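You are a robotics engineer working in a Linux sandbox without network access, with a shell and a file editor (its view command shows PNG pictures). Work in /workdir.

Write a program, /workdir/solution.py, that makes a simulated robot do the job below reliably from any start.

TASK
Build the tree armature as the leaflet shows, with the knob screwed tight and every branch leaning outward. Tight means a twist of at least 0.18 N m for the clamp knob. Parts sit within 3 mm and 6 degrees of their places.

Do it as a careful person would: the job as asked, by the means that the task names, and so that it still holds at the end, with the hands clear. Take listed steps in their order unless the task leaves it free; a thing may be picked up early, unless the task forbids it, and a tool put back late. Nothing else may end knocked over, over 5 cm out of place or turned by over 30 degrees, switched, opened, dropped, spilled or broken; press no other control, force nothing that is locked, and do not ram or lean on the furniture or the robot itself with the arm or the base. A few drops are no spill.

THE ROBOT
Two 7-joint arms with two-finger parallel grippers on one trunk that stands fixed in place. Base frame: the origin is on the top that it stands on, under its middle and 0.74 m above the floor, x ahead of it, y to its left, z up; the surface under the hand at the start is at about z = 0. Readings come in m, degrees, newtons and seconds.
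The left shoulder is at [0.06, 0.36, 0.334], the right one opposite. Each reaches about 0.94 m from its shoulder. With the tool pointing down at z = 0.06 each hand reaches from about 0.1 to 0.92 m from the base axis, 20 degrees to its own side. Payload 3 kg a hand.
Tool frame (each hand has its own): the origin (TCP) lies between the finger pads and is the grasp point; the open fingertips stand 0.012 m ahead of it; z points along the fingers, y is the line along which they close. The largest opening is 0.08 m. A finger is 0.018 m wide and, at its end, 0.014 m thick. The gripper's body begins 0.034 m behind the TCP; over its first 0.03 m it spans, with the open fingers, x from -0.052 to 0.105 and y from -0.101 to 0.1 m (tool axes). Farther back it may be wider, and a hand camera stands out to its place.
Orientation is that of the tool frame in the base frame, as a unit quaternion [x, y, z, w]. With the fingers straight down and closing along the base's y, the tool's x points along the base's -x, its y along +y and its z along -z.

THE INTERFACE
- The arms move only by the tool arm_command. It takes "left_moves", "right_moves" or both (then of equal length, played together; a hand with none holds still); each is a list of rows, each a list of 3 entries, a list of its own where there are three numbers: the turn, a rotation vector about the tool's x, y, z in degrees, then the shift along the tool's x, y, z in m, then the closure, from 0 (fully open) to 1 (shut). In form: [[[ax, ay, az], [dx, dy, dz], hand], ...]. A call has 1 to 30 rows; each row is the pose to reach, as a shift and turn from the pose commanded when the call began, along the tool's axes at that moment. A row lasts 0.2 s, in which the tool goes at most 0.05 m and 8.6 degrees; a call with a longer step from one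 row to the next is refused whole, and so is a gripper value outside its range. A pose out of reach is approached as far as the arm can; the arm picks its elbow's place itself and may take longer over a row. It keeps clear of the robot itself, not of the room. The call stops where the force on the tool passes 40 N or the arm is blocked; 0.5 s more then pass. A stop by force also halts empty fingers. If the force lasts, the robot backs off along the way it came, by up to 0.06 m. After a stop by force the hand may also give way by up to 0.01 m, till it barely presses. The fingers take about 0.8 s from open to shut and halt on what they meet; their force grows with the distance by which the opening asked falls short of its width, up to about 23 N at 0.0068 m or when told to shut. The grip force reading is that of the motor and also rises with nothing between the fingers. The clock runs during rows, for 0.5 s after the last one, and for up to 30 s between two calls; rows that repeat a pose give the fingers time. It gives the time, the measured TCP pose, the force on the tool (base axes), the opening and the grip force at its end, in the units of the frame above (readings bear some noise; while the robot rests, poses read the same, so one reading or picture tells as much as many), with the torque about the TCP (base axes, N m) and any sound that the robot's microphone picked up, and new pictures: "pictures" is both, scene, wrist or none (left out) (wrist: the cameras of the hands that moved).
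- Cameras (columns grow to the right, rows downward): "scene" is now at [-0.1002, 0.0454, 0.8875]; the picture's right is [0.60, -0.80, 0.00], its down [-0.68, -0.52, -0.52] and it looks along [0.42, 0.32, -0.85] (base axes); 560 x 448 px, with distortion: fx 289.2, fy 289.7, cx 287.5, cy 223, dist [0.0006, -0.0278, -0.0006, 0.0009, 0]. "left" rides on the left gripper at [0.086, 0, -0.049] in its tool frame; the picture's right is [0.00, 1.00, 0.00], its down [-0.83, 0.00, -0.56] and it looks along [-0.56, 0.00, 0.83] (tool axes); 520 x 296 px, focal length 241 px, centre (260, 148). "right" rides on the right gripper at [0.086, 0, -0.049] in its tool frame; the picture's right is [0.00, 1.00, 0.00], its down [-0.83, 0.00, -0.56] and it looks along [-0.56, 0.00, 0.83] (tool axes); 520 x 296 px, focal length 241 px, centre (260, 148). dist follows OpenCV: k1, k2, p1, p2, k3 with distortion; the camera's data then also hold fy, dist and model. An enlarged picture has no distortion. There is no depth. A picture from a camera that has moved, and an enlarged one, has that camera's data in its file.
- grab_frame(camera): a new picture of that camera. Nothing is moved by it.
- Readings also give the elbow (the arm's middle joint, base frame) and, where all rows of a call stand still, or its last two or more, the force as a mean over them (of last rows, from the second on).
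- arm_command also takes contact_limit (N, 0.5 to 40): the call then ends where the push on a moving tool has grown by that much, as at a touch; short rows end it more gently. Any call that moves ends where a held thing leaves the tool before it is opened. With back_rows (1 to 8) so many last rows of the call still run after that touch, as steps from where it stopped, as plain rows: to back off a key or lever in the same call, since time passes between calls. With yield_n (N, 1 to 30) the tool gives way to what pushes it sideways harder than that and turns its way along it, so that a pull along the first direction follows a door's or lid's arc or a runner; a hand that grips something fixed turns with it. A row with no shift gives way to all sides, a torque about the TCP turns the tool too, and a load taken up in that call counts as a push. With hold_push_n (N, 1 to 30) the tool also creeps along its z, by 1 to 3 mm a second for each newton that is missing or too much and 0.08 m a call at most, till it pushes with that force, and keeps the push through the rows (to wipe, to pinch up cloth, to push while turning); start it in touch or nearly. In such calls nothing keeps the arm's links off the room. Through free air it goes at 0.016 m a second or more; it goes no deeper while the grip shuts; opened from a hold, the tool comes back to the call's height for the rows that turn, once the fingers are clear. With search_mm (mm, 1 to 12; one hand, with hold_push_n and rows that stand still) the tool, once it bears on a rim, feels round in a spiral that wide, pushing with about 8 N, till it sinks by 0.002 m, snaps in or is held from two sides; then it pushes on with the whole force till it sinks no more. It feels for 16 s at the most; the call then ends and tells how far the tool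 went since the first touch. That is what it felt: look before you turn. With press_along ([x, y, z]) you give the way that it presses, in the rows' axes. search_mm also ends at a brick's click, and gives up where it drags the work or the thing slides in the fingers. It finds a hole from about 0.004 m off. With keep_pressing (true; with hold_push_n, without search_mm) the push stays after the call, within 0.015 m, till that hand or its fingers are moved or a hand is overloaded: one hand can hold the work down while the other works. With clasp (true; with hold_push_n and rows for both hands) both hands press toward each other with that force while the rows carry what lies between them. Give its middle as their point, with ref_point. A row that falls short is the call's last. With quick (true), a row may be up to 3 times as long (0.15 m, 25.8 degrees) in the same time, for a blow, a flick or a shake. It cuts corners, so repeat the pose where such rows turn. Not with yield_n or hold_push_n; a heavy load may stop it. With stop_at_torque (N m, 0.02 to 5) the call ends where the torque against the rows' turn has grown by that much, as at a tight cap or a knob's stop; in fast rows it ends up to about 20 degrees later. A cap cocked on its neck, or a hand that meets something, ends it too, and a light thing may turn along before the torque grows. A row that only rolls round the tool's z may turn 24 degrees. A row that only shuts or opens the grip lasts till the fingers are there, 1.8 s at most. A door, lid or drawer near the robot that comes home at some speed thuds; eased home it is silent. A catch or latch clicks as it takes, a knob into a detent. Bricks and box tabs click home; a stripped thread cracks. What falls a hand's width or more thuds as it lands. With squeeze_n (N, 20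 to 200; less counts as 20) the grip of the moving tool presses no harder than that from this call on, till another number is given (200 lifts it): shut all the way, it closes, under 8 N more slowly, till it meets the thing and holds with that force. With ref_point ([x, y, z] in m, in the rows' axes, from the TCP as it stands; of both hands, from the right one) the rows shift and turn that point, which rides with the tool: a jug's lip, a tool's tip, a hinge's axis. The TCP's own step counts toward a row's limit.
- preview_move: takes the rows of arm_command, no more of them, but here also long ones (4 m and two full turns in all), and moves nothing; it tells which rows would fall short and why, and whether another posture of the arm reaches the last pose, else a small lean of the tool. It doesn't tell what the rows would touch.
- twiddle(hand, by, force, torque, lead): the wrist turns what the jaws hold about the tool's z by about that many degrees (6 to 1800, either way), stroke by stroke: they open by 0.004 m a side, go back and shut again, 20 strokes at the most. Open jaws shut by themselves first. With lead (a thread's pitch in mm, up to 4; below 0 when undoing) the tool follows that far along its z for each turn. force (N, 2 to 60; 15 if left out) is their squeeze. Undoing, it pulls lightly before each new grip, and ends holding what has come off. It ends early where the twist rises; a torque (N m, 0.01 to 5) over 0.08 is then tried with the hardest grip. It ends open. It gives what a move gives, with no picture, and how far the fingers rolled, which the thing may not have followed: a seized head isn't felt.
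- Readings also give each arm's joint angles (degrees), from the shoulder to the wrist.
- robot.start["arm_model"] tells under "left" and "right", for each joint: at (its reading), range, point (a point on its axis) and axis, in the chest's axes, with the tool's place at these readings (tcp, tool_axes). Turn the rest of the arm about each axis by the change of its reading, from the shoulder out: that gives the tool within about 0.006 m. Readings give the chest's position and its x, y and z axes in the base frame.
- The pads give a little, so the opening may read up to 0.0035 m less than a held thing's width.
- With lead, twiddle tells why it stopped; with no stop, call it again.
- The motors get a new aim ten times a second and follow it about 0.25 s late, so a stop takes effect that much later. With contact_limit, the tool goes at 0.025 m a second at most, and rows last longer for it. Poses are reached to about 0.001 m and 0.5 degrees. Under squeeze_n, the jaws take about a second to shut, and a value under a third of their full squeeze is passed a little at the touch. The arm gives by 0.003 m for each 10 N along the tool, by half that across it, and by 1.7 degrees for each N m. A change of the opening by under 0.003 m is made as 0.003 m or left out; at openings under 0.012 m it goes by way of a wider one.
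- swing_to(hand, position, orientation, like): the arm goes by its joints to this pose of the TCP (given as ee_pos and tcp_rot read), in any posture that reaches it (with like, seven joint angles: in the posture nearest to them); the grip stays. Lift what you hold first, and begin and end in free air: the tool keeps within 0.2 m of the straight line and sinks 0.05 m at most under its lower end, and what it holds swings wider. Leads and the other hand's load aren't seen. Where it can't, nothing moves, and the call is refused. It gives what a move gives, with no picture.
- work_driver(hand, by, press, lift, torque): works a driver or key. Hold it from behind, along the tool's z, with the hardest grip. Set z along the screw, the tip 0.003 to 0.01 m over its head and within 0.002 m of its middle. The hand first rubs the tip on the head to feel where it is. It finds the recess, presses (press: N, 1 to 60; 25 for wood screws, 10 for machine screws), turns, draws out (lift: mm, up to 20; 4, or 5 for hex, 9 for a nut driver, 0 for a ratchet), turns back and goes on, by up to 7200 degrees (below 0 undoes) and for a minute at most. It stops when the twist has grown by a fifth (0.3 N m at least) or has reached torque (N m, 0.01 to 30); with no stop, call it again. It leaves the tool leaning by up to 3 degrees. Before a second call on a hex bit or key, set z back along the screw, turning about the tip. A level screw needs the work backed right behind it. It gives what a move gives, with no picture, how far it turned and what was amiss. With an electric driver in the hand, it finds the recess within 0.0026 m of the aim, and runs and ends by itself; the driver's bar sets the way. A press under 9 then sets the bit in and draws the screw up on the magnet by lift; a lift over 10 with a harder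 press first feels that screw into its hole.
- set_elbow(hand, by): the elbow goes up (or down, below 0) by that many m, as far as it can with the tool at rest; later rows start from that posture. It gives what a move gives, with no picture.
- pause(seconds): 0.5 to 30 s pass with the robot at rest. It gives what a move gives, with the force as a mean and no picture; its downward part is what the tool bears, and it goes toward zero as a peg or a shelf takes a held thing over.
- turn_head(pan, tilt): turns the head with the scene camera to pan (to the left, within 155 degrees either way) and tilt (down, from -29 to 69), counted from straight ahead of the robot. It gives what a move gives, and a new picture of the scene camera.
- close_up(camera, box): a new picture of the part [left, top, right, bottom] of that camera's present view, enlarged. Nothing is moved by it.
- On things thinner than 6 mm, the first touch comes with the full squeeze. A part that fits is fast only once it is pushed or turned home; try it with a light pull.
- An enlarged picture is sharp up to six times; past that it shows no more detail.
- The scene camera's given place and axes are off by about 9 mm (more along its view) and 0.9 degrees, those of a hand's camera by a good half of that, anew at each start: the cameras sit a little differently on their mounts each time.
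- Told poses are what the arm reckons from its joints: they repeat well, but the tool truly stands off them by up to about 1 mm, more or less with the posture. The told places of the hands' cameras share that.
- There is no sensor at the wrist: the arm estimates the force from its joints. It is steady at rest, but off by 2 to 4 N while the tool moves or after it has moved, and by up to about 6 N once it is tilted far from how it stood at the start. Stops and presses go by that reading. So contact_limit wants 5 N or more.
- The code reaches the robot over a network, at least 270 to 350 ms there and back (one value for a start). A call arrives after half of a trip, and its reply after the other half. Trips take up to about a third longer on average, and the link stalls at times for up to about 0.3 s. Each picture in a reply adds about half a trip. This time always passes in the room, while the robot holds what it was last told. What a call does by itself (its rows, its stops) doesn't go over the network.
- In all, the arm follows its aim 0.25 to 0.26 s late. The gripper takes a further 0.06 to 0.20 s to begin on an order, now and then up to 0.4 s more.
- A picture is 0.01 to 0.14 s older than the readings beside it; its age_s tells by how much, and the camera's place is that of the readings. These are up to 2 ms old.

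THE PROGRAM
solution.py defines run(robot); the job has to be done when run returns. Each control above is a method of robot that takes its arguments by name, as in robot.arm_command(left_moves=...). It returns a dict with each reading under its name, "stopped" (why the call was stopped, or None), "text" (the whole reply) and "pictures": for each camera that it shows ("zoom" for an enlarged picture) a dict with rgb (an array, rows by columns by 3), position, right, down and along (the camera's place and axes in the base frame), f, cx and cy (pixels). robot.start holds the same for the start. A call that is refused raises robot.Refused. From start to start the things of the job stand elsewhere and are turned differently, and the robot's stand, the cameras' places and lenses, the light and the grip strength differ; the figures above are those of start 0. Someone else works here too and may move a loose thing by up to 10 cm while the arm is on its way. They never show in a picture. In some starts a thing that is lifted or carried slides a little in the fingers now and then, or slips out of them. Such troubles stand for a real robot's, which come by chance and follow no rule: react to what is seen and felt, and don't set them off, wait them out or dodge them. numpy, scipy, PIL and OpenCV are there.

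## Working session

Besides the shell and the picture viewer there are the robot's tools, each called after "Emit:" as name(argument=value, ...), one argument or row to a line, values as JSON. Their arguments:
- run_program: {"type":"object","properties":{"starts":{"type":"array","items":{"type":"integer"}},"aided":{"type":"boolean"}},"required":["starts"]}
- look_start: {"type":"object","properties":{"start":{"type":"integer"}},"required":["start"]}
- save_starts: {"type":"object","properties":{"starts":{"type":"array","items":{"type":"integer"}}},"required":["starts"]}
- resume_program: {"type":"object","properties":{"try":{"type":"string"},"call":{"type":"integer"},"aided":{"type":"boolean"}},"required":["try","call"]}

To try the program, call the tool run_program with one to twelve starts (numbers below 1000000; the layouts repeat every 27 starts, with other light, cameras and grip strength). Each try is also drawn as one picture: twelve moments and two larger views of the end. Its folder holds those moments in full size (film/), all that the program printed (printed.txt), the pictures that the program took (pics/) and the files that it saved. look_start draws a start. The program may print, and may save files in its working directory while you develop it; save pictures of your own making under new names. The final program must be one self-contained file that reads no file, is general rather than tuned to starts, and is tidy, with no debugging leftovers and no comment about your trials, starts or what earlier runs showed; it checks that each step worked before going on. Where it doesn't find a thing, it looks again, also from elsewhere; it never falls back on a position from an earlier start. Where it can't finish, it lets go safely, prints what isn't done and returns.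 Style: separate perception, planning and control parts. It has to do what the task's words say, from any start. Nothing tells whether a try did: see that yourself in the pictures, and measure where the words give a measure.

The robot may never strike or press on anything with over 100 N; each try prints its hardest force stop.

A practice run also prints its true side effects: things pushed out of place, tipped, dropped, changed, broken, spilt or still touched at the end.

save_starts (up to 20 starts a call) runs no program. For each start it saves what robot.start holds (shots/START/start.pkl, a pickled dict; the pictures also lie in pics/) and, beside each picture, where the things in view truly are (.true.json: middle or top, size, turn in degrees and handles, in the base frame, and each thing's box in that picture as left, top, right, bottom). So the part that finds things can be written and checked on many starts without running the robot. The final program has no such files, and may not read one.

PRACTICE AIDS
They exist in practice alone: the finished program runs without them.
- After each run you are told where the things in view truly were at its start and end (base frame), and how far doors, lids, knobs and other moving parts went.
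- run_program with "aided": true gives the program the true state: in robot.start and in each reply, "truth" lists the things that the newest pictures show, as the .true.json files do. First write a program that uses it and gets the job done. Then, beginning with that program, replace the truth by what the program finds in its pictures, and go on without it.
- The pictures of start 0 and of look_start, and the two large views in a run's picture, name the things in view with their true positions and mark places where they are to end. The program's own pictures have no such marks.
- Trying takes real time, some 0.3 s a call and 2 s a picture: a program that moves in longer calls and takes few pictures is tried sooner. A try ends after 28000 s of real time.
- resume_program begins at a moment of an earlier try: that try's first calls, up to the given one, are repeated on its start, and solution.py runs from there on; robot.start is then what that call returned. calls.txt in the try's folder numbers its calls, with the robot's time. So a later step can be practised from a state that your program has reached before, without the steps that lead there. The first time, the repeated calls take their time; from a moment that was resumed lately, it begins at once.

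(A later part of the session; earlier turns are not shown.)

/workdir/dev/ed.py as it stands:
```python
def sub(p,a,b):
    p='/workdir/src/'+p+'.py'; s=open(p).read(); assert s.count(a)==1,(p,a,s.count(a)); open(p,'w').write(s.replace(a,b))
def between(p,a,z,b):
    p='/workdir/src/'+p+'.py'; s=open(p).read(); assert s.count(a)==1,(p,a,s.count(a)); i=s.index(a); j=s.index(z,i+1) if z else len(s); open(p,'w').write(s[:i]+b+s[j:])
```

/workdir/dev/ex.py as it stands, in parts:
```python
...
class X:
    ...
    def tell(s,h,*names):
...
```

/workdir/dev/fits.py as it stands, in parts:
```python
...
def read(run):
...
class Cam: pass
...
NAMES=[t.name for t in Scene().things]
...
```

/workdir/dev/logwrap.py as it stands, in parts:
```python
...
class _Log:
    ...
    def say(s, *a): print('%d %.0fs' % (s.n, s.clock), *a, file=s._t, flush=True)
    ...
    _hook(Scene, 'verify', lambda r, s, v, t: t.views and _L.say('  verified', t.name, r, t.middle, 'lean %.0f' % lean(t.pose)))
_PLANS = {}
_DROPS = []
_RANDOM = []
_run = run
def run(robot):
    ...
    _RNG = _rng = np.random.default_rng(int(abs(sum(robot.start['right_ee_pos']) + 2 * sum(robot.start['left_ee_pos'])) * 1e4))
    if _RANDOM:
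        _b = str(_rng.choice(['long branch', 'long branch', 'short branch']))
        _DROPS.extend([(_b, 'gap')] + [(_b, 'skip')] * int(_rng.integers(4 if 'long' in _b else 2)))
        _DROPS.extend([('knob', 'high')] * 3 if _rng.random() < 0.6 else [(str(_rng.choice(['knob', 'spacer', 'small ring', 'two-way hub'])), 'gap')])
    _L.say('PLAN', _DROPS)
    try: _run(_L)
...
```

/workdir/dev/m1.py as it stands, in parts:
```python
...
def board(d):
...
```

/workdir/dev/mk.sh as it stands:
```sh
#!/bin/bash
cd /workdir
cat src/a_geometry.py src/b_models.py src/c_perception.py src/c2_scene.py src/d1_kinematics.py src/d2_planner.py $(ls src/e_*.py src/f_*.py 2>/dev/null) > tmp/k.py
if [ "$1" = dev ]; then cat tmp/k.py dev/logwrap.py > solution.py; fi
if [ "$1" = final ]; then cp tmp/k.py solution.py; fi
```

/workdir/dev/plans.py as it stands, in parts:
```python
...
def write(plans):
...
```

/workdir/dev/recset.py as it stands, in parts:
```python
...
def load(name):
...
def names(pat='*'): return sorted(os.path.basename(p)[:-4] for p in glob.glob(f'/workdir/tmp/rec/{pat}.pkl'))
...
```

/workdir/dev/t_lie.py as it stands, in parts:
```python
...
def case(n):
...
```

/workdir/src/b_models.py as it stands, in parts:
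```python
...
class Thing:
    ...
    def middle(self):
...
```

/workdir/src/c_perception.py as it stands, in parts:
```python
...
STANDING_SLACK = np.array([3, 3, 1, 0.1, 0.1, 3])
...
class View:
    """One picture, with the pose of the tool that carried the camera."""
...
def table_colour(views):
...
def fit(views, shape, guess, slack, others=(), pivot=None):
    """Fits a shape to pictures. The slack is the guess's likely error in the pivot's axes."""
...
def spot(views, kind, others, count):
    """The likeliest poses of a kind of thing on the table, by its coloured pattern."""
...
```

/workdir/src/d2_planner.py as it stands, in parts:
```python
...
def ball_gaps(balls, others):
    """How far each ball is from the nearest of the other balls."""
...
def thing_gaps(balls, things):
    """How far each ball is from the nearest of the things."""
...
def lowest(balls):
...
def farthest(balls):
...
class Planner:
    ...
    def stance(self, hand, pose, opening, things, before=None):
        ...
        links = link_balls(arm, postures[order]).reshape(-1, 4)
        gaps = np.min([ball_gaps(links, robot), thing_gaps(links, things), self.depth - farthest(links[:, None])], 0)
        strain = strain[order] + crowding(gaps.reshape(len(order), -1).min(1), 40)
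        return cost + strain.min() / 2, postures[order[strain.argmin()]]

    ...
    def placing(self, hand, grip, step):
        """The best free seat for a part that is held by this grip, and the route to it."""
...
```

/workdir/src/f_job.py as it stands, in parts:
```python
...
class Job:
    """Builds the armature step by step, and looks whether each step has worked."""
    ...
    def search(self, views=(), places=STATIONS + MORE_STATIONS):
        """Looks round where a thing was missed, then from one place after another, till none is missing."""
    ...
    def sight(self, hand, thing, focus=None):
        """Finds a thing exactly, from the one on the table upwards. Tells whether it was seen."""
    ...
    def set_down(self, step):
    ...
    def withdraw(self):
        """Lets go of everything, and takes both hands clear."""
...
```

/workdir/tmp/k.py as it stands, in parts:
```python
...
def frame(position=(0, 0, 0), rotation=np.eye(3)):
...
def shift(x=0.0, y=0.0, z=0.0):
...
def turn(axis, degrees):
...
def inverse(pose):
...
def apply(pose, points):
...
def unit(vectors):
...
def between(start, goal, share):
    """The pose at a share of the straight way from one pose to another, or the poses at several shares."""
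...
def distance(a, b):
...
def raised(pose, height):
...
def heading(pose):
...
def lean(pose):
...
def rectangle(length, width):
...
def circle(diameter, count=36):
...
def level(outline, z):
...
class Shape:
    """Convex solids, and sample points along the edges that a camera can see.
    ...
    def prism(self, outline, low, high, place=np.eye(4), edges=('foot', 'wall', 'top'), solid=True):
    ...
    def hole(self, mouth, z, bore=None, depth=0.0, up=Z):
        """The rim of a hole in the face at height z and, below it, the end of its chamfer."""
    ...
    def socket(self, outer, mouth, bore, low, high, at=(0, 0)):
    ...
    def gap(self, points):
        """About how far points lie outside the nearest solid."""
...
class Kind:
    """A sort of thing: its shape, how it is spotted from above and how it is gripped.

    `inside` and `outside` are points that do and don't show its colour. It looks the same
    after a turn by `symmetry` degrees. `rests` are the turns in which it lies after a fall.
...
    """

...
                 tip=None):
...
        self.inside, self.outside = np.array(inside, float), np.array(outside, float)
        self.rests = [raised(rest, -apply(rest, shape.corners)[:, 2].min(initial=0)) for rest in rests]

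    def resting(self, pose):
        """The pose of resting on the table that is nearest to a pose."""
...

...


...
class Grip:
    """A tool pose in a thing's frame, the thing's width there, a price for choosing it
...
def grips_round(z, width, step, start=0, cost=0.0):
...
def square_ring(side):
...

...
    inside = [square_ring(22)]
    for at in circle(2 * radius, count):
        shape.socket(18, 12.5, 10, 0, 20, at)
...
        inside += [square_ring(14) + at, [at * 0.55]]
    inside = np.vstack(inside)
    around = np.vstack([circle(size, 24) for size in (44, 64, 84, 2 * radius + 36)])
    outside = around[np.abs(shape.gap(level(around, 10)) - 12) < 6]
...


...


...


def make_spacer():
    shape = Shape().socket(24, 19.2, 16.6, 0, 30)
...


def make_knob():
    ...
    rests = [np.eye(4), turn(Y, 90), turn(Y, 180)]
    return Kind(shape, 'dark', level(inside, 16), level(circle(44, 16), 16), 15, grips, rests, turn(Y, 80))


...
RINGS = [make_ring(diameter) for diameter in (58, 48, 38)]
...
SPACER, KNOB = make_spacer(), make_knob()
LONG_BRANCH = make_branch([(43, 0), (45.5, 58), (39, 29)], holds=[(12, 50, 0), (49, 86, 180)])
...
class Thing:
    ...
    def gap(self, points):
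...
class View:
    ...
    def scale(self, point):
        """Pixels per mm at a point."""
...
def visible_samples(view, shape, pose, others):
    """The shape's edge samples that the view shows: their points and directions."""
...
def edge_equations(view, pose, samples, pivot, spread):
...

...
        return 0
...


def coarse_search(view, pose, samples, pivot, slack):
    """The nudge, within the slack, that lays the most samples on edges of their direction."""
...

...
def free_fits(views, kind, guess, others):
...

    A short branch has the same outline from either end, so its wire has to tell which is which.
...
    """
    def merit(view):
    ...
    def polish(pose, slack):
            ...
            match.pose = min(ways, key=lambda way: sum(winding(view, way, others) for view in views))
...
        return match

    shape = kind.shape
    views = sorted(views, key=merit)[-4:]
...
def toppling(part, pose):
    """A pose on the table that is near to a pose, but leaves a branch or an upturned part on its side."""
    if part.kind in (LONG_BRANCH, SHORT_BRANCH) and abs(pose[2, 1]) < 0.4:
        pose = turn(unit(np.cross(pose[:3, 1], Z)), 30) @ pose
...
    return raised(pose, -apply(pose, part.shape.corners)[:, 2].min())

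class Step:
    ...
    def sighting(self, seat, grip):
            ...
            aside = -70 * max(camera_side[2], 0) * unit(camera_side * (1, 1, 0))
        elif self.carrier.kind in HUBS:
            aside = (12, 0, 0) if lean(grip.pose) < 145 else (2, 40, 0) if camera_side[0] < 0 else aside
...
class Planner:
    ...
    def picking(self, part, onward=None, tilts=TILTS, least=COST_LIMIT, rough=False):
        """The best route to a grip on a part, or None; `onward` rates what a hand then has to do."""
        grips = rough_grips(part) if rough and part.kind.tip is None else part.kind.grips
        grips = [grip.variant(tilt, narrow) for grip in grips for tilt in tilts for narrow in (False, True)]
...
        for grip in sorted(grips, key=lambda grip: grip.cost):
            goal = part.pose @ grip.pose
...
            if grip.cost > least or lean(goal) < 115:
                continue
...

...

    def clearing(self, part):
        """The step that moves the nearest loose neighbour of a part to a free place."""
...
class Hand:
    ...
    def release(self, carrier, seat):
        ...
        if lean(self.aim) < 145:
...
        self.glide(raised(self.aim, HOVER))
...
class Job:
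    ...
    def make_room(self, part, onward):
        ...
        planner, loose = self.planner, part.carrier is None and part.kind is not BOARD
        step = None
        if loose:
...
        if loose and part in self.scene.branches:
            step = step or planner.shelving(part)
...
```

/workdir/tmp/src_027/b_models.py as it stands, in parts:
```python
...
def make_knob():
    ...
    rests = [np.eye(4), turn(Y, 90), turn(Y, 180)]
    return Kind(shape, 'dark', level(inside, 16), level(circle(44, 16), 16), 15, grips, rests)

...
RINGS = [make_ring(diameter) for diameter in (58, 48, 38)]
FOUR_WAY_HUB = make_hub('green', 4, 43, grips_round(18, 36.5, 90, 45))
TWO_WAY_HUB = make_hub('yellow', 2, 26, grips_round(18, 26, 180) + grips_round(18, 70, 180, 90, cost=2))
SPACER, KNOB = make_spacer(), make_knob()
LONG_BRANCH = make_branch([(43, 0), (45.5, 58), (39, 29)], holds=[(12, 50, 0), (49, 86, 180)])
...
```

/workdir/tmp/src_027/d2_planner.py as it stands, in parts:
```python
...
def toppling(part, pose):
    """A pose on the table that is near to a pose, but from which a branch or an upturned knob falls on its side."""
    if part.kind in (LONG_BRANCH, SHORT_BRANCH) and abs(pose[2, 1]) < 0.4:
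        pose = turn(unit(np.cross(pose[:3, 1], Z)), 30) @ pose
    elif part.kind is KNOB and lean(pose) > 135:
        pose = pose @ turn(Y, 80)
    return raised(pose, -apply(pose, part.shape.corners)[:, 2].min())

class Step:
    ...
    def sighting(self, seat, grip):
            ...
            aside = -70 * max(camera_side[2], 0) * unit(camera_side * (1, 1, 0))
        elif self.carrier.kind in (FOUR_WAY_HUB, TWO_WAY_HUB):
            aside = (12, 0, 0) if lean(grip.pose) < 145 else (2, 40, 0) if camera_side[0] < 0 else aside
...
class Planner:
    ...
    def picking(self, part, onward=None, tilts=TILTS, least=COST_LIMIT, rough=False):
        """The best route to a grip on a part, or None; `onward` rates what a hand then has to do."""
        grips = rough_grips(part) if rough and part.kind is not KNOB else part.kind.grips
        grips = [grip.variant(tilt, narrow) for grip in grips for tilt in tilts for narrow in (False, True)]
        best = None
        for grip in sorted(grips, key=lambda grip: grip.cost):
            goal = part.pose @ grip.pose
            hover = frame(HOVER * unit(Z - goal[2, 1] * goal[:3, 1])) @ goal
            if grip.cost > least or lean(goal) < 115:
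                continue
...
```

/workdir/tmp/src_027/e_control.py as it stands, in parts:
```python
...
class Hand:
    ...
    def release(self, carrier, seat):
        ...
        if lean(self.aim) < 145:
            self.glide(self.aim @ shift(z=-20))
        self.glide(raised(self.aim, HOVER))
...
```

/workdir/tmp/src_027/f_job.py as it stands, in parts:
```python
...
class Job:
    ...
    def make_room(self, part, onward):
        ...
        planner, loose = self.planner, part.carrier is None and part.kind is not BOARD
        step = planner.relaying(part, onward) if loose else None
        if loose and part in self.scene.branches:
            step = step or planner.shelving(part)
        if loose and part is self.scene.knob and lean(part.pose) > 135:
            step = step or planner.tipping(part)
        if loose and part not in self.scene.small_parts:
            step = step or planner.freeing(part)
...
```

```bash
cd /workdir/dev; cat > e28.py <<'E'
from ed import *
sub('b_models','''    after a turn by `symmetry` degrees. `rests` are the turns in which it lies after a fall.
    """

    def __init__(self, shape, colour=None, inside=(), outside=(), symmetry=360, grips=(), rests=(np.eye(4),)):
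        self.shape, self.colour, self.symmetry, self.grips = shape, colour, symmetry, grips
''','''    after a turn by `symmetry` degrees. `rests` are the turns in which it lies after a fall.
    If it may land on its head, `tip` is the turn from there that leaves it on its side.
    """

    def __init__(self, shape, colour=None, inside=(), outside=(), symmetry=360, grips=(), rests=(np.eye(4),),
                 tip=None):
        self.shape, self.colour, self.symmetry, self.grips, self.tip = shape, colour, symmetry, grips, tip
''')
between('b_models','def make_hub(','def make_spacer','''def make_hub(colour, count, radius, grips, axis, tip):
    """A hub. It comes to lie on its side by a turn about the axis."""
    shape = Shape().socket(26, 19.2, 16.6, 0, 20).hole(rectangle(21, 21), 0, rectangle(16.6, 16.6), 2.2, -Z)
    inside = [square_ring(22)]
    for at in circle(2 * radius, count):
        shape.socket(18, 12.5, 10, 0, 20, at)
        arm = level(rectangle(radius - 22, 10) + (radius / 2 + 2, 0), 0)
        arm = apply(turn(Z, np.degrees(np.arctan2(at[1], at[0]))), arm)[:, :2]
        shape.prism(arm, 0, 13.5, edges=('top',) if count > 2 else ()).hole(arm, 0, up=-Z)
        inside += [square_ring(14) + at, [at * 0.55]]
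    inside = np.vstack(inside)
    around = np.vstack([circle(size, 24) for size in (44, 64, 84, 2 * radius + 36)])
    outside = around[np.abs(shape.gap(level(around, 10)) - 12) < 6]
    rests = [turn(axis, angle) for angle in (0, 90, 180)]
    return Kind(shape, colour, level(inside, 18), level(outside, 18), 360 // count, grips, rests, turn(axis, tip))


def make_four_way_hub():
    """It is gripped across its middle, between the arms. On its side, it stands on two of them."""
    grips = grips_round(18, 36.5, 90, 45)
    grips += [Grip(FACE_DOWN @ raised(grip.pose, 3), grip.width, spread=4) for grip in grips]
    return make_hub('green', 4, 43, grips, unit(X + Y), 90)


def make_two_way_hub():
    grips = grips_round(18, 26, 180) + grips_round(18, 70, 180, 90, cost=2)
    grips += [Grip(FACE_DOWN @ grip.pose, grip.width, grip.cost) for grip in grips]
    grips += [Grip(turn(Z, side) @ frame((0, 3, 10), np.c_[-Z, X, -Y]), 70, 3.5) for side in (0, 180)]
    return make_hub('yellow', 2, 26, grips, X, 80)


''')
sub('b_models','''15, grips, rests)''','''15, grips, rests, turn(Y, 80))''')
sub('b_models','''FOUR_WAY_HUB = make_hub('green', 4, 43, grips_round(18, 36.5, 90, 45))
TWO_WAY_HUB = make_hub('yellow', 2, 26, grips_round(18, 26, 180) + grips_round(18, 70, 180, 90, cost=2))
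''','''FACE_DOWN = shift(z=20) @ turn(X, 180)
HUBS = FOUR_WAY_HUB, TWO_WAY_HUB = make_four_way_hub(), make_two_way_hub()
''')
sub('c_perception','''def coarse_search(''','''def hollowness(view, shape, pose, others):
    """How plainly a view shows the open sockets of a hub in this pose; below zero if it shows closed ends."""
    points, directions = visible_samples(view, shape, pose, others)
    mouths = (points[:, 2] > 18) & (np.hypot(*points[:, :2].T) > 15) & (shape.gap(points - 10 * Z) < -2)
    if not mouths.any():
        return 0
    support = edge_equations(view, pose, (points[mouths], directions[mouths]), pose, 1)[2]
    facing = unit(view.pose[:3, 3] - pose[:3, 3]) @ pose[:3, 2]
    return (support - 0.4).sum() * (facing * view.scale(pose[:3, 3])) ** 2


def coarse_search(''')
sub('c_perception','''so its wire has to tell which is which.
''','''so its wire has to tell which is which.
    So has a hub from either face, and its sockets have to tell.
''')
sub('c_perception','''        return match

    shape = kind.shape''','''        elif kind in HUBS:
            ways = match.pose, match.pose @ FACE_DOWN
            match.pose = max(ways, key=lambda way: sum(hollowness(view, shape, way, others) for view in views))
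        return match

    shape = kind.shape''')
sub('d2_planner','''but from which a branch or an upturned knob falls on its side."""''','''but leaves a branch or an upturned part on its side."""''')
sub('d2_planner','''    elif part.kind is KNOB and lean(pose) > 135:
        pose = pose @ turn(Y, 80)
''','''    elif part.kind.tip is not None and lean(pose) > 135:
        pose = part.kind.resting(pose) @ part.kind.tip
''')
sub('d2_planner','self.carrier.kind in (FOUR_WAY_HUB, TWO_WAY_HUB)','self.carrier.kind in HUBS')
sub('d2_planner','rough and part.kind is not KNOB else','rough and part.kind.tip is None else')
sub('d2_planner','''        best = None
        for grip in sorted(grips, key=lambda grip: grip.cost):
            goal = part.pose @ grip.pose
            hover = frame(HOVER * unit(Z - goal[2, 1] * goal[:3, 1])) @ goal
''','''        best, overhangs = None, part.kind is FOUR_WAY_HUB and 45 < lean(part.pose) < 135
        for grip in sorted(grips, key=lambda grip: grip.cost):
            goal = part.pose @ grip.pose
            hover = frame(HOVER * unit(-goal[:3, 2] if overhangs else Z - goal[2, 1] * goal[:3, 1])) @ goal
''')
between('d2_planner','    def tipping(','    def clearing','''    def tipping(self, part):
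        """The step that lays an upturned part on its side. The hand can't turn it right over in one go."""
        step = self.setting_down(part, rough=True)
        step.seats = [seat @ turn(Z, roll) for seat in step.seats for roll in range(0, 360, max(part.kind.symmetry, 60))]
        if part.kind is FOUR_WAY_HUB:
            step = Step(part, TABLE, step.seats, 0, HOVER)
        return step if self.picking(part, self.carrying(step)) or self.relaying(part, self.carrying(step)) else None

''')
sub('f_job','''        step = planner.relaying(part, onward) if loose else None
''','''        step = None
        if loose:
            upturned = part.kind.tip is not None and lean(part.pose) > 135
            step = planner.tipping(part) if upturned else planner.relaying(part, onward)
''')
sub('f_job','''        if loose and part is self.scene.knob and lean(part.pose) > 135:
            step = step or planner.tipping(part)
''','')
sub('e_control','self.glide(self.aim @ shift(z=-20))','self.glide(self.aim @ shift(z=-28 if part.kind is FOUR_WAY_HUB else -20))')
E
python3 e28.py; ./mk.sh; awk 'length>120' ../tmp/k.py
```

```text
        step.seats = [seat @ turn(Z, roll) for seat in step.seats for roll in range(0, 360, max(part.kind.symmetry, 60))]
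```

```bash
cd /workdir/dev; python3 - <<'E'
from ed import *
sub('d2_planner','''        step = self.setting_down(part, rough=True)
        step.seats = [seat @ turn(Z, roll) for seat in step.seats for roll in range(0, 360, max(part.kind.symmetry, 60))]
''','''        step, rolls = self.setting_down(part, rough=True), range(0, 360, max(part.kind.symmetry, 60))
        step.seats = [seat @ turn(Z, roll) for seat in step.seats for roll in rolls]
''')
E
./mk.sh; cat > t_hollow.py <<'E'
from recset import *
import json
from PIL import Image
MOUNT=frame((86,0,-49),np.c_[Y,unit(np.array([-.83,0,-.56])),unit(np.array([-.56,0,.83]))])
def pngview(run,n,opening=55):
    p=json.load(open(f'/workdir/runs/{run}/pics/{n}_zoom.json')); p['rgb']=np.array(Image.open(f'/workdir/runs/{run}/pics/{n}_zoom.png').convert('RGB'))
    axes=Rotation.from_matrix(np.c_[p['right'],p['down'],p['along']]).as_matrix(); c=Cam(); c.mount=MOUNT
    v=View(p,c,frame(1000*np.array(p['position']),axes)@inverse(MOUNT),opening); c.white=table_colour([v]); return v
def both(v,kind,pose,others=()):
    return [round(float(hollowness(v,kind.shape,w,others)),1) for w in (pose,pose@FACE_DOWN)]
if __name__=='__main__':
    for n in ['084','102','108','114','120','257','263','268','273','279','286']:
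        v=pngview('027_start24',n); K=FOUR_WAY_HUB
        g=spot([v],K,[],1)[0][1]
        out=n
        for rest in (np.eye(4),FACE_DOWN):
            m=fit([v],K.shape,g@rest,np.array([4,4,4,3,3,5.]),[],frame(apply(g,K.shape.middle)))
            out+='  | %.2f/%d %s scale %.1f'%(m.support,m.count,both(v,K,m.pose),v.scale(m.pose[:3,3]))
        print(out)
    for n in names():
        f=pickle.load(open(f'/workdir/tmp/rec/{n}.pkl','rb'))[0]
        if 'hub' not in NAMES[f['thing']] or f['result'] is None: continue
        sc,part,V,close,c,T=load(n); p=f['result']; o=sc.known(part)
        print(n,part.name[:4],'lean %.0f'%lean(p),T.get('tilt'),'z %.0f'%p[2,3],[both(v,part.kind,p,o)[0] for v in V[:4]],close and both(close,part.kind,fit([close],part.shape,p,STANDING_SLACK,o).pose,o)[0])
E
python3 t_hollow.py
```

```text
084  | 0.90/500 [314.4, 0.0] scale 2.6  | 0.77/407 [0.0, 274.7] scale 2.9
102  | 0.67/502 [-9.8, 0.0] scale 0.6  | 0.88/428 [0.0, -9.8] scale 0.6
108  | 0.63/517 [-7.7, 0.0] scale 0.6  | 0.82/434 [0.0, -8.8] scale 0.6
114  | 0.66/517 [-14.7, 0.0] scale 0.6  | 0.73/419 [0.0, -8.4] scale 0.7
120  | 0.63/504 [-6.2, 0.0] scale 0.6  | 0.88/431 [0.0, -10.7] scale 0.7
257  | 0.70/494 [-112.8, 0.0] scale 2.4  | 0.92/414 [0.0, -114.4] scale 2.7
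263  | 0.64/515 [-10.3, 0.0] scale 0.6  | 0.86/438 [0.0, -10.4] scale 0.6
268  | 0.68/507 [-10.5, 0.0] scale 0.6  | 0.88/426 [0.0, -10.6] scale 0.6
273  | 0.67/459 [-15.4, 0.0] scale 0.6  | 0.86/435 [0.0, -12.8] scale 0.7
279  | 0.65/506 [-11.9, 0.0] scale 0.6  | 0.82/443 [0.0, -11.0] scale 0.6
286  | 0.70/500 [-151.3, 0.0] scale 2.6  | 0.94/420 [0.0, -149.8] scale 2.9
018_start2_63 four lean 0 0 z 1 [4.0, 14.5, 20.4, 4.3] 275.6
018_start36_188 four lean 0 0 z 0 [16.6, 15.3] 281.7
018_start36_223 four lean 14 18 z 159 [11.7, 13.8, 9.0, 7.7] 245.8
018_start38_274 two- lean 11 13 z 159 [7.0, 12.6] 93.3
018_start4_262 two- lean 1 0 z -0 [12.9, 10.6] 252.3
018_start7_63 four lean 2 0 z 1 [0.5, 21.0, 7.5, 3.1] 63.2
019_start4_251 four lean 0 0 z -2 [19.3, 20.8, 15.7] 335.6
019_start5_89 four lean 0 0 z 0 [19.4, 22.5, 22.0] 306.6
019_start6_285 two- lean 0 0 z -0 [6.4, 6.4, 7.4] 181.1
020_start64_57 four lean 1 0 z -1 [21.4, 16.7, 16.5] 337.0
022_start82_367 two- lean 0 0 z 0 [7.7, 6.9, 9.4] 192.6
022_start93_76 four lean 0 0 z 0 [18.4, 9.2, 24.2] False
025_start162_271 two- lean 1 0 z 0 [7.4, 7.6, 10.0] 586.8
025_start162_60 four lean 1 0 z 1 [8.9, 11.5, 15.0, 12.1] 262.1
```

```bash
cd /workdir/dev; cat > t_tiphub.py <<'E'
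from t_lie import *
def go(n,dxy,yaw,rest):
    sc,part,pl,s,c=case(n); at=part.middle[:2] if dxy is None else dxy
    if part.middle[2]>60: at=(300,450)
    r0=part.kind.rests[rest]; part.pose=shift(*at)@turn(Z,yaw)@shift(*-apply(r0,part.shape.middle)[:2])@r0
    print(n,part.name,part.middle,'lean %.0f'%lean(part.pose),'board',sc.board.pose[:2,3])
    for i in range(4):
        t0=time.time(); r=pl.picking(part,pl.carrying(s))
        if r: print('    direct',tell(pl,r,s),'%.0fs'%(time.time()-t0),flush=True); break
        t1=time.time()
        if lean(part.pose)>135: x=pl.tipping(part); what='tip'
        else: x=pl.relaying(part,pl.carrying(s)); what='relay'
        t2=time.time()
        if not x: print('    FAIL',what,'%.0f %.0fs'%(t1-t0,t2-t1),flush=True); break
        r=pl.picking(part,pl.carrying(x),rough=x.rough)
        if not r: x=pl.relaying(part,pl.carrying(x)); r=pl.picking(part,pl.carrying(x)); what+='-relay'
        seat,_=pl.placing(r.hand,r.grip,x); print('   ',what,tell(pl,r,x),seat[:3,3],'lean %.0f'%lean(seat),'%.0f %.0f %.0fs'%(t1-t0,t2-t1,time.time()-t2),flush=True)
        part.pose=part.kind.resting(seat)
if __name__=='__main__':
  if sys.argv[1]=='a':
    for n in ['019_start4_251','018_start36_188','018_start36_223']:
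        for yaw in (10,50): go(n,None,yaw,2)
  else:
    for n in ['022_start82_367','025_start162_271','019_start6_285']:
        for yaw in (10,100): go(n,None,yaw,2)
E
(timeout 550 python3 t_tiphub.py a > ../tmp/ta.txt 2>&1 &  timeout 550 python3 t_tiphub.py b > ../tmp/tb.txt 2>&1; wait); cat ../tmp/ta.txt ../tmp/tb.txt
```

```text
019_start4_251 four-way hub [271.5 642.4  10. ] lean 180 board [373.2 116.2]
    tip l tilt 15 z -3 cost 1.5+0.1+0.2 to -125 (tilt 75) [188.2  34.3  43.1] lean 90 2 2 3s
    relay l tilt 60 z -4 cost 2.9+0.3+0.4 to 10 (tilt 60) [278.3 629.8  43.1] lean 90 0 3 0s
    direct l tilt 60 z 21 cost 2.9+7.9+0.2 to -80 (tilt 30) 0s
019_start4_251 four-way hub [271.5 642.4  10. ] lean 180 board [373.2 116.2]
    tip l tilt 15 z -3 cost 1.5+0.1+0.3 to -130 (tilt 75) [187.7  33.6  43.1] lean 90 2 2 3s
    relay l tilt 60 z -4 cost 2.9+0.7+14.5 to -175 (tilt 60) [280.9 610.   43.1] lean 90 0 4 0s
    direct l tilt 60 z 21 cost 2.9+2.6+0.2 to -80 (tilt 30) 0s
018_start36_188 four-way hub [382.9  91.8  10. ] lean 180 board [411.3 255.5]
    tip l tilt 15 z -3 cost 1.5+0.1+0.1 to -125 (tilt 75) [268.2  54.3  43.1] lean 90 2 4 5s
    relay r tilt 38 z -3 cost 5.6+2.2+0.9 to 10 (tilt 38) [258.3  69.8  43.1] lean 90 0 2 0s
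    direct r tilt 60 z 21 cost 2.9+5.3+0.5 to 179 (tilt 30) 0s
018_start36_188 four-way hub [382.9  91.8  10. ] lean 180 board [411.3 255.5]
    tip l tilt 15 z -3 cost 1.5+0.1+0.1 to -130 (tilt 75) [267.7  53.6  43.1] lean 90 2 4 5s
    relay r tilt 38 z -3 cost 5.6+1.4+0.5 to 5 (tilt 38) [259.1  70.   43.1] lean 90 0 2 0s
    direct l tilt 38 z 20 cost 7.6+0.3+1.9 to 179 (tilt 52) 1s
018_start36_223 four-way hub [300. 450.  10.] lean 180 board [412.2 255.3]
    tip l tilt 30 z -4 cost 2.9+2.2+0.1 to -125 (tilt 60) [308.2  54.3  43.1] lean 90 1 3 4s
    relay r tilt 60 z -4 cost 2.9+1.3+1.9 to 10 (tilt 60) [298.3  69.8  43.1] lean 90 0 2 0s
    direct r tilt 60 z 21 cost 2.9+4.6+0.5 to -90 (tilt 30) 0s
018_start36_223 four-way hub [300. 450.  10.] lean 180 board [412.2 255.3]
    tip l tilt 30 z -4 cost 2.9+3.8+0.0 to -130 (tilt 60) [307.7  53.6  43.1] lean 90 1 4 5s
    relay r tilt 60 z -4 cost 2.9+2.6+1.5 to 5 (tilt 60) [299.1  70.   43.1] lean 90 0 2 0s
    direct r tilt 60 z 21 cost 2.9+5.1+0.5 to -90 (tilt 30) 0s
Traceback (most recent call last):
  File "/workdir/dev/t_tiphub.py", line 25, in <module>
    for yaw in (10,100): go(n,None,yaw,2)
                         ~~^^^^^^^^^^^^^^
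  File "/workdir/dev/t_tiphub.py", line 3, in go
    sc,part,pl,s,c=case(n); at=part.middle[:2] if dxy is None else dxy
                   ~~~~^^^
  File "/workdir/dev/t_lie.py", line 7, in case
    st=pickle.load(open(f'/workdir/runs/{run}/log.pkl','rb'))[2]
                   ~~~~^^^^^^^^^^^^^^^^^^^^^^^^^^^^^^^^^^^^^
FileNotFoundError: [Errno 2] No such file or directory: '/workdir/runs/022_start82/log.pkl'
```

```bash
cd /workdir/dev; python3 - <<'E'
from ed import *
sub('d2_planner','''        gaps = np.min([ball_gaps(links, robot), thing_gaps(links, things), self.depth - farthest(links[:, None])], 0)
''','''        gaps = np.min([ball_gaps(links, robot), thing_gaps(links, things),
                       lowest(links[:, None]), self.depth - farthest(links[:, None])], 0)
''')
E
./mk.sh; ls ../runs/*/log.pkl | sed 's/.*runs.//; s/_start.*//' | uniq -c; df -h /workdir | tail -1; sed -i "s/\['022_start82_367','025_start162_271','019_start6_285'\]/['018_start4_262','025_start162_271','019_start6_285','018_start38_274']/" t_tiphub.py; timeout 550 python3 t_tiphub.py b
```

```text
      1 004
      1 005
      1 006
      1 007
      1 008
      1 009
     10 012
      4 013
      6 014
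      8 017
     12 018
      8 019
     11 020
     11 021
      5 022
     12 023
     12 024
     10 025
      8 026
/dev/vda        252G  5.4G   76G   7% /
018_start4_262 two-way hub [514.3 -66.4  10. ] lean 180 board [382.1 135.7]
    tip r tilt 52 z -0 cost 7.6+6.6+1.2 to -125 (tilt 28) [228.1  -5.6  16.3] lean 100 2 5 6s
    relay l tilt 15 z 10 cost 5.0+1.0+2.4 to 10 (tilt 15) [218.3   9.8  13. ] lean 90 0 5 1s
    direct r tilt 42 z 10 cost 7.1+5.4+0.3 to -80 (tilt 48) 1s
018_start4_262 two-way hub [514.3 -66.4  10. ] lean 180 board [382.1 135.7]
    tip r tilt 52 z -0 cost 7.6+7.6+1.2 to 55 (tilt 28) [228.1  -5.6  16.3] lean 100 2 5 6s
    relay l tilt 15 z 10 cost 5.0+1.0+2.4 to -170 (tilt 15) [218.3   9.8  13. ] lean 90 1 5 1s
    direct r tilt 42 z 10 cost 7.1+5.4+0.3 to 100 (tilt 48) 1s
025_start162_271 two-way hub [496.1 115.   10. ] lean 180 board [371.4 129.3]
    tip-relay r tilt 30 z -1 cost 1.9+1.4+2.9 to 55 (tilt 30) [180.  40.  20.] lean 180 0 9 9s
    tip l tilt 52 z -0 cost 7.6+5.6+0.1 to -35 (tilt 28) [185.6 688.1  16.3] lean 100 2 5 6s
    direct l tilt 15 z 10 cost 4.0+6.4+2.2 to -92 (tilt 75) 0s
025_start162_271 two-way hub [496.1 115.   10. ] lean 180 board [371.4 129.3]
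    tip-relay r tilt 42 z -1 cost 3.6+3.8+0.2 to -125 (tilt 42) [180.  40.  20.] lean 180 1 17 18s
    tip l tilt 52 z -0 cost 7.6+5.6+0.1 to 145 (tilt 28) [185.6 688.1  16.3] lean 100 1 4 5s
    direct l tilt 15 z 10 cost 4.0+6.4+2.2 to 88 (tilt 75) 0sTraceback (most recent call last):
  File "/workdir/dev/t_tiphub.py", line 25, in <module>
    for yaw in (10,100): go(n,None,yaw,2)
                         ~~^^^^^^^^^^^^^^
  File "/workdir/dev/t_tiphub.py", line 3, in go
    sc,part,pl,s,c=case(n); at=part.middle[:2] if dxy is None else dxy
                   ~~~~^^^
  File "/workdir/dev/t_lie.py", line 7, in case
    st=pickle.load(open(f'/workdir/runs/{run}/log.pkl','rb'))[2]
                   ~~~~^^^^^^^^^^^^^^^^^^^^^^^^^^^^^^^^^^^^^
FileNotFoundError: [Errno 2] No such file or directory: '/workdir/runs/019_start6/log.pkl'
```

```bash
cd /workdir/dev; python3 - <<'E'
p='logwrap.py'; s=open(p).read()
a=s.index("    if _RANDOM:\n"); b=s.index("    _L.say('PLAN'")
s=s[:a]+'''    if _RANDOM:
        _DROPS.extend([('four-way hub', str(_rng.choice(['early', 'late']))), ('two-way hub', str(_rng.choice(['early', 'late', 'late'])))])
'''+s[b:]
s=s.replace("_PLANS = {}\n",'''    def flip(j, part, when):
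        if (part.name, when) not in _DROPS: return
        _DROPS.remove((part.name, when)); j.search()
        axis, angle = (unit(X + Y), 120) if part.kind is FOUR_WAY_HUB else (Y, 120) if _RNG.random() < 0.6 else (X, 90)
        seats = [frame(seat[:3, 3] + 40 * Z) @ turn(Z, heading(seat) + yaw) @ turn(axis, angle) @ turn(Z, roll) @ shift(z=-10)
                 for seat in j.planner.setting_down(part).seats for yaw in (0, 45) for roll in range(0, 360, part.kind.symmetry)]
        step = Step(part, TABLE, seats, 0, HOVER, release=_RNG.uniform(45, 90), rough=True)
        if not j.planner.picking(part, j.planner.carrying(step)): _L.say('NO FLIP', part.name); return
        _L.say('INJECTED FLIP', part.name, angle); j.set_down(step)
    mount0, board0 = Job.mount, Job.place_board
    def mount1(j, st):
        flip(j, st.part, 'late'); mount0(j, st)
        if _STOP and st.part is j.scene.upper_hub: j.sight(min(j.hands.values(), key=lambda h: distance(h.pose, st.part.pose)), st.part); j.withdraw(); raise SystemError('stop')
    def board1(j):
        for part in (j.scene.lower_hub, j.scene.upper_hub): flip(j, part, 'early')
        board0(j)
    Job.mount, Job.place_board = mount1, board1
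_STOP = True
_PLANS = {}
''').replace("_RANDOM = []","_RANDOM = [1]")
open(p,'w').write(s)
E
./mk.sh dev; cd ..; python3 -c "import solution"; cp -r src tmp/src_028
```

```text
(no output)
```

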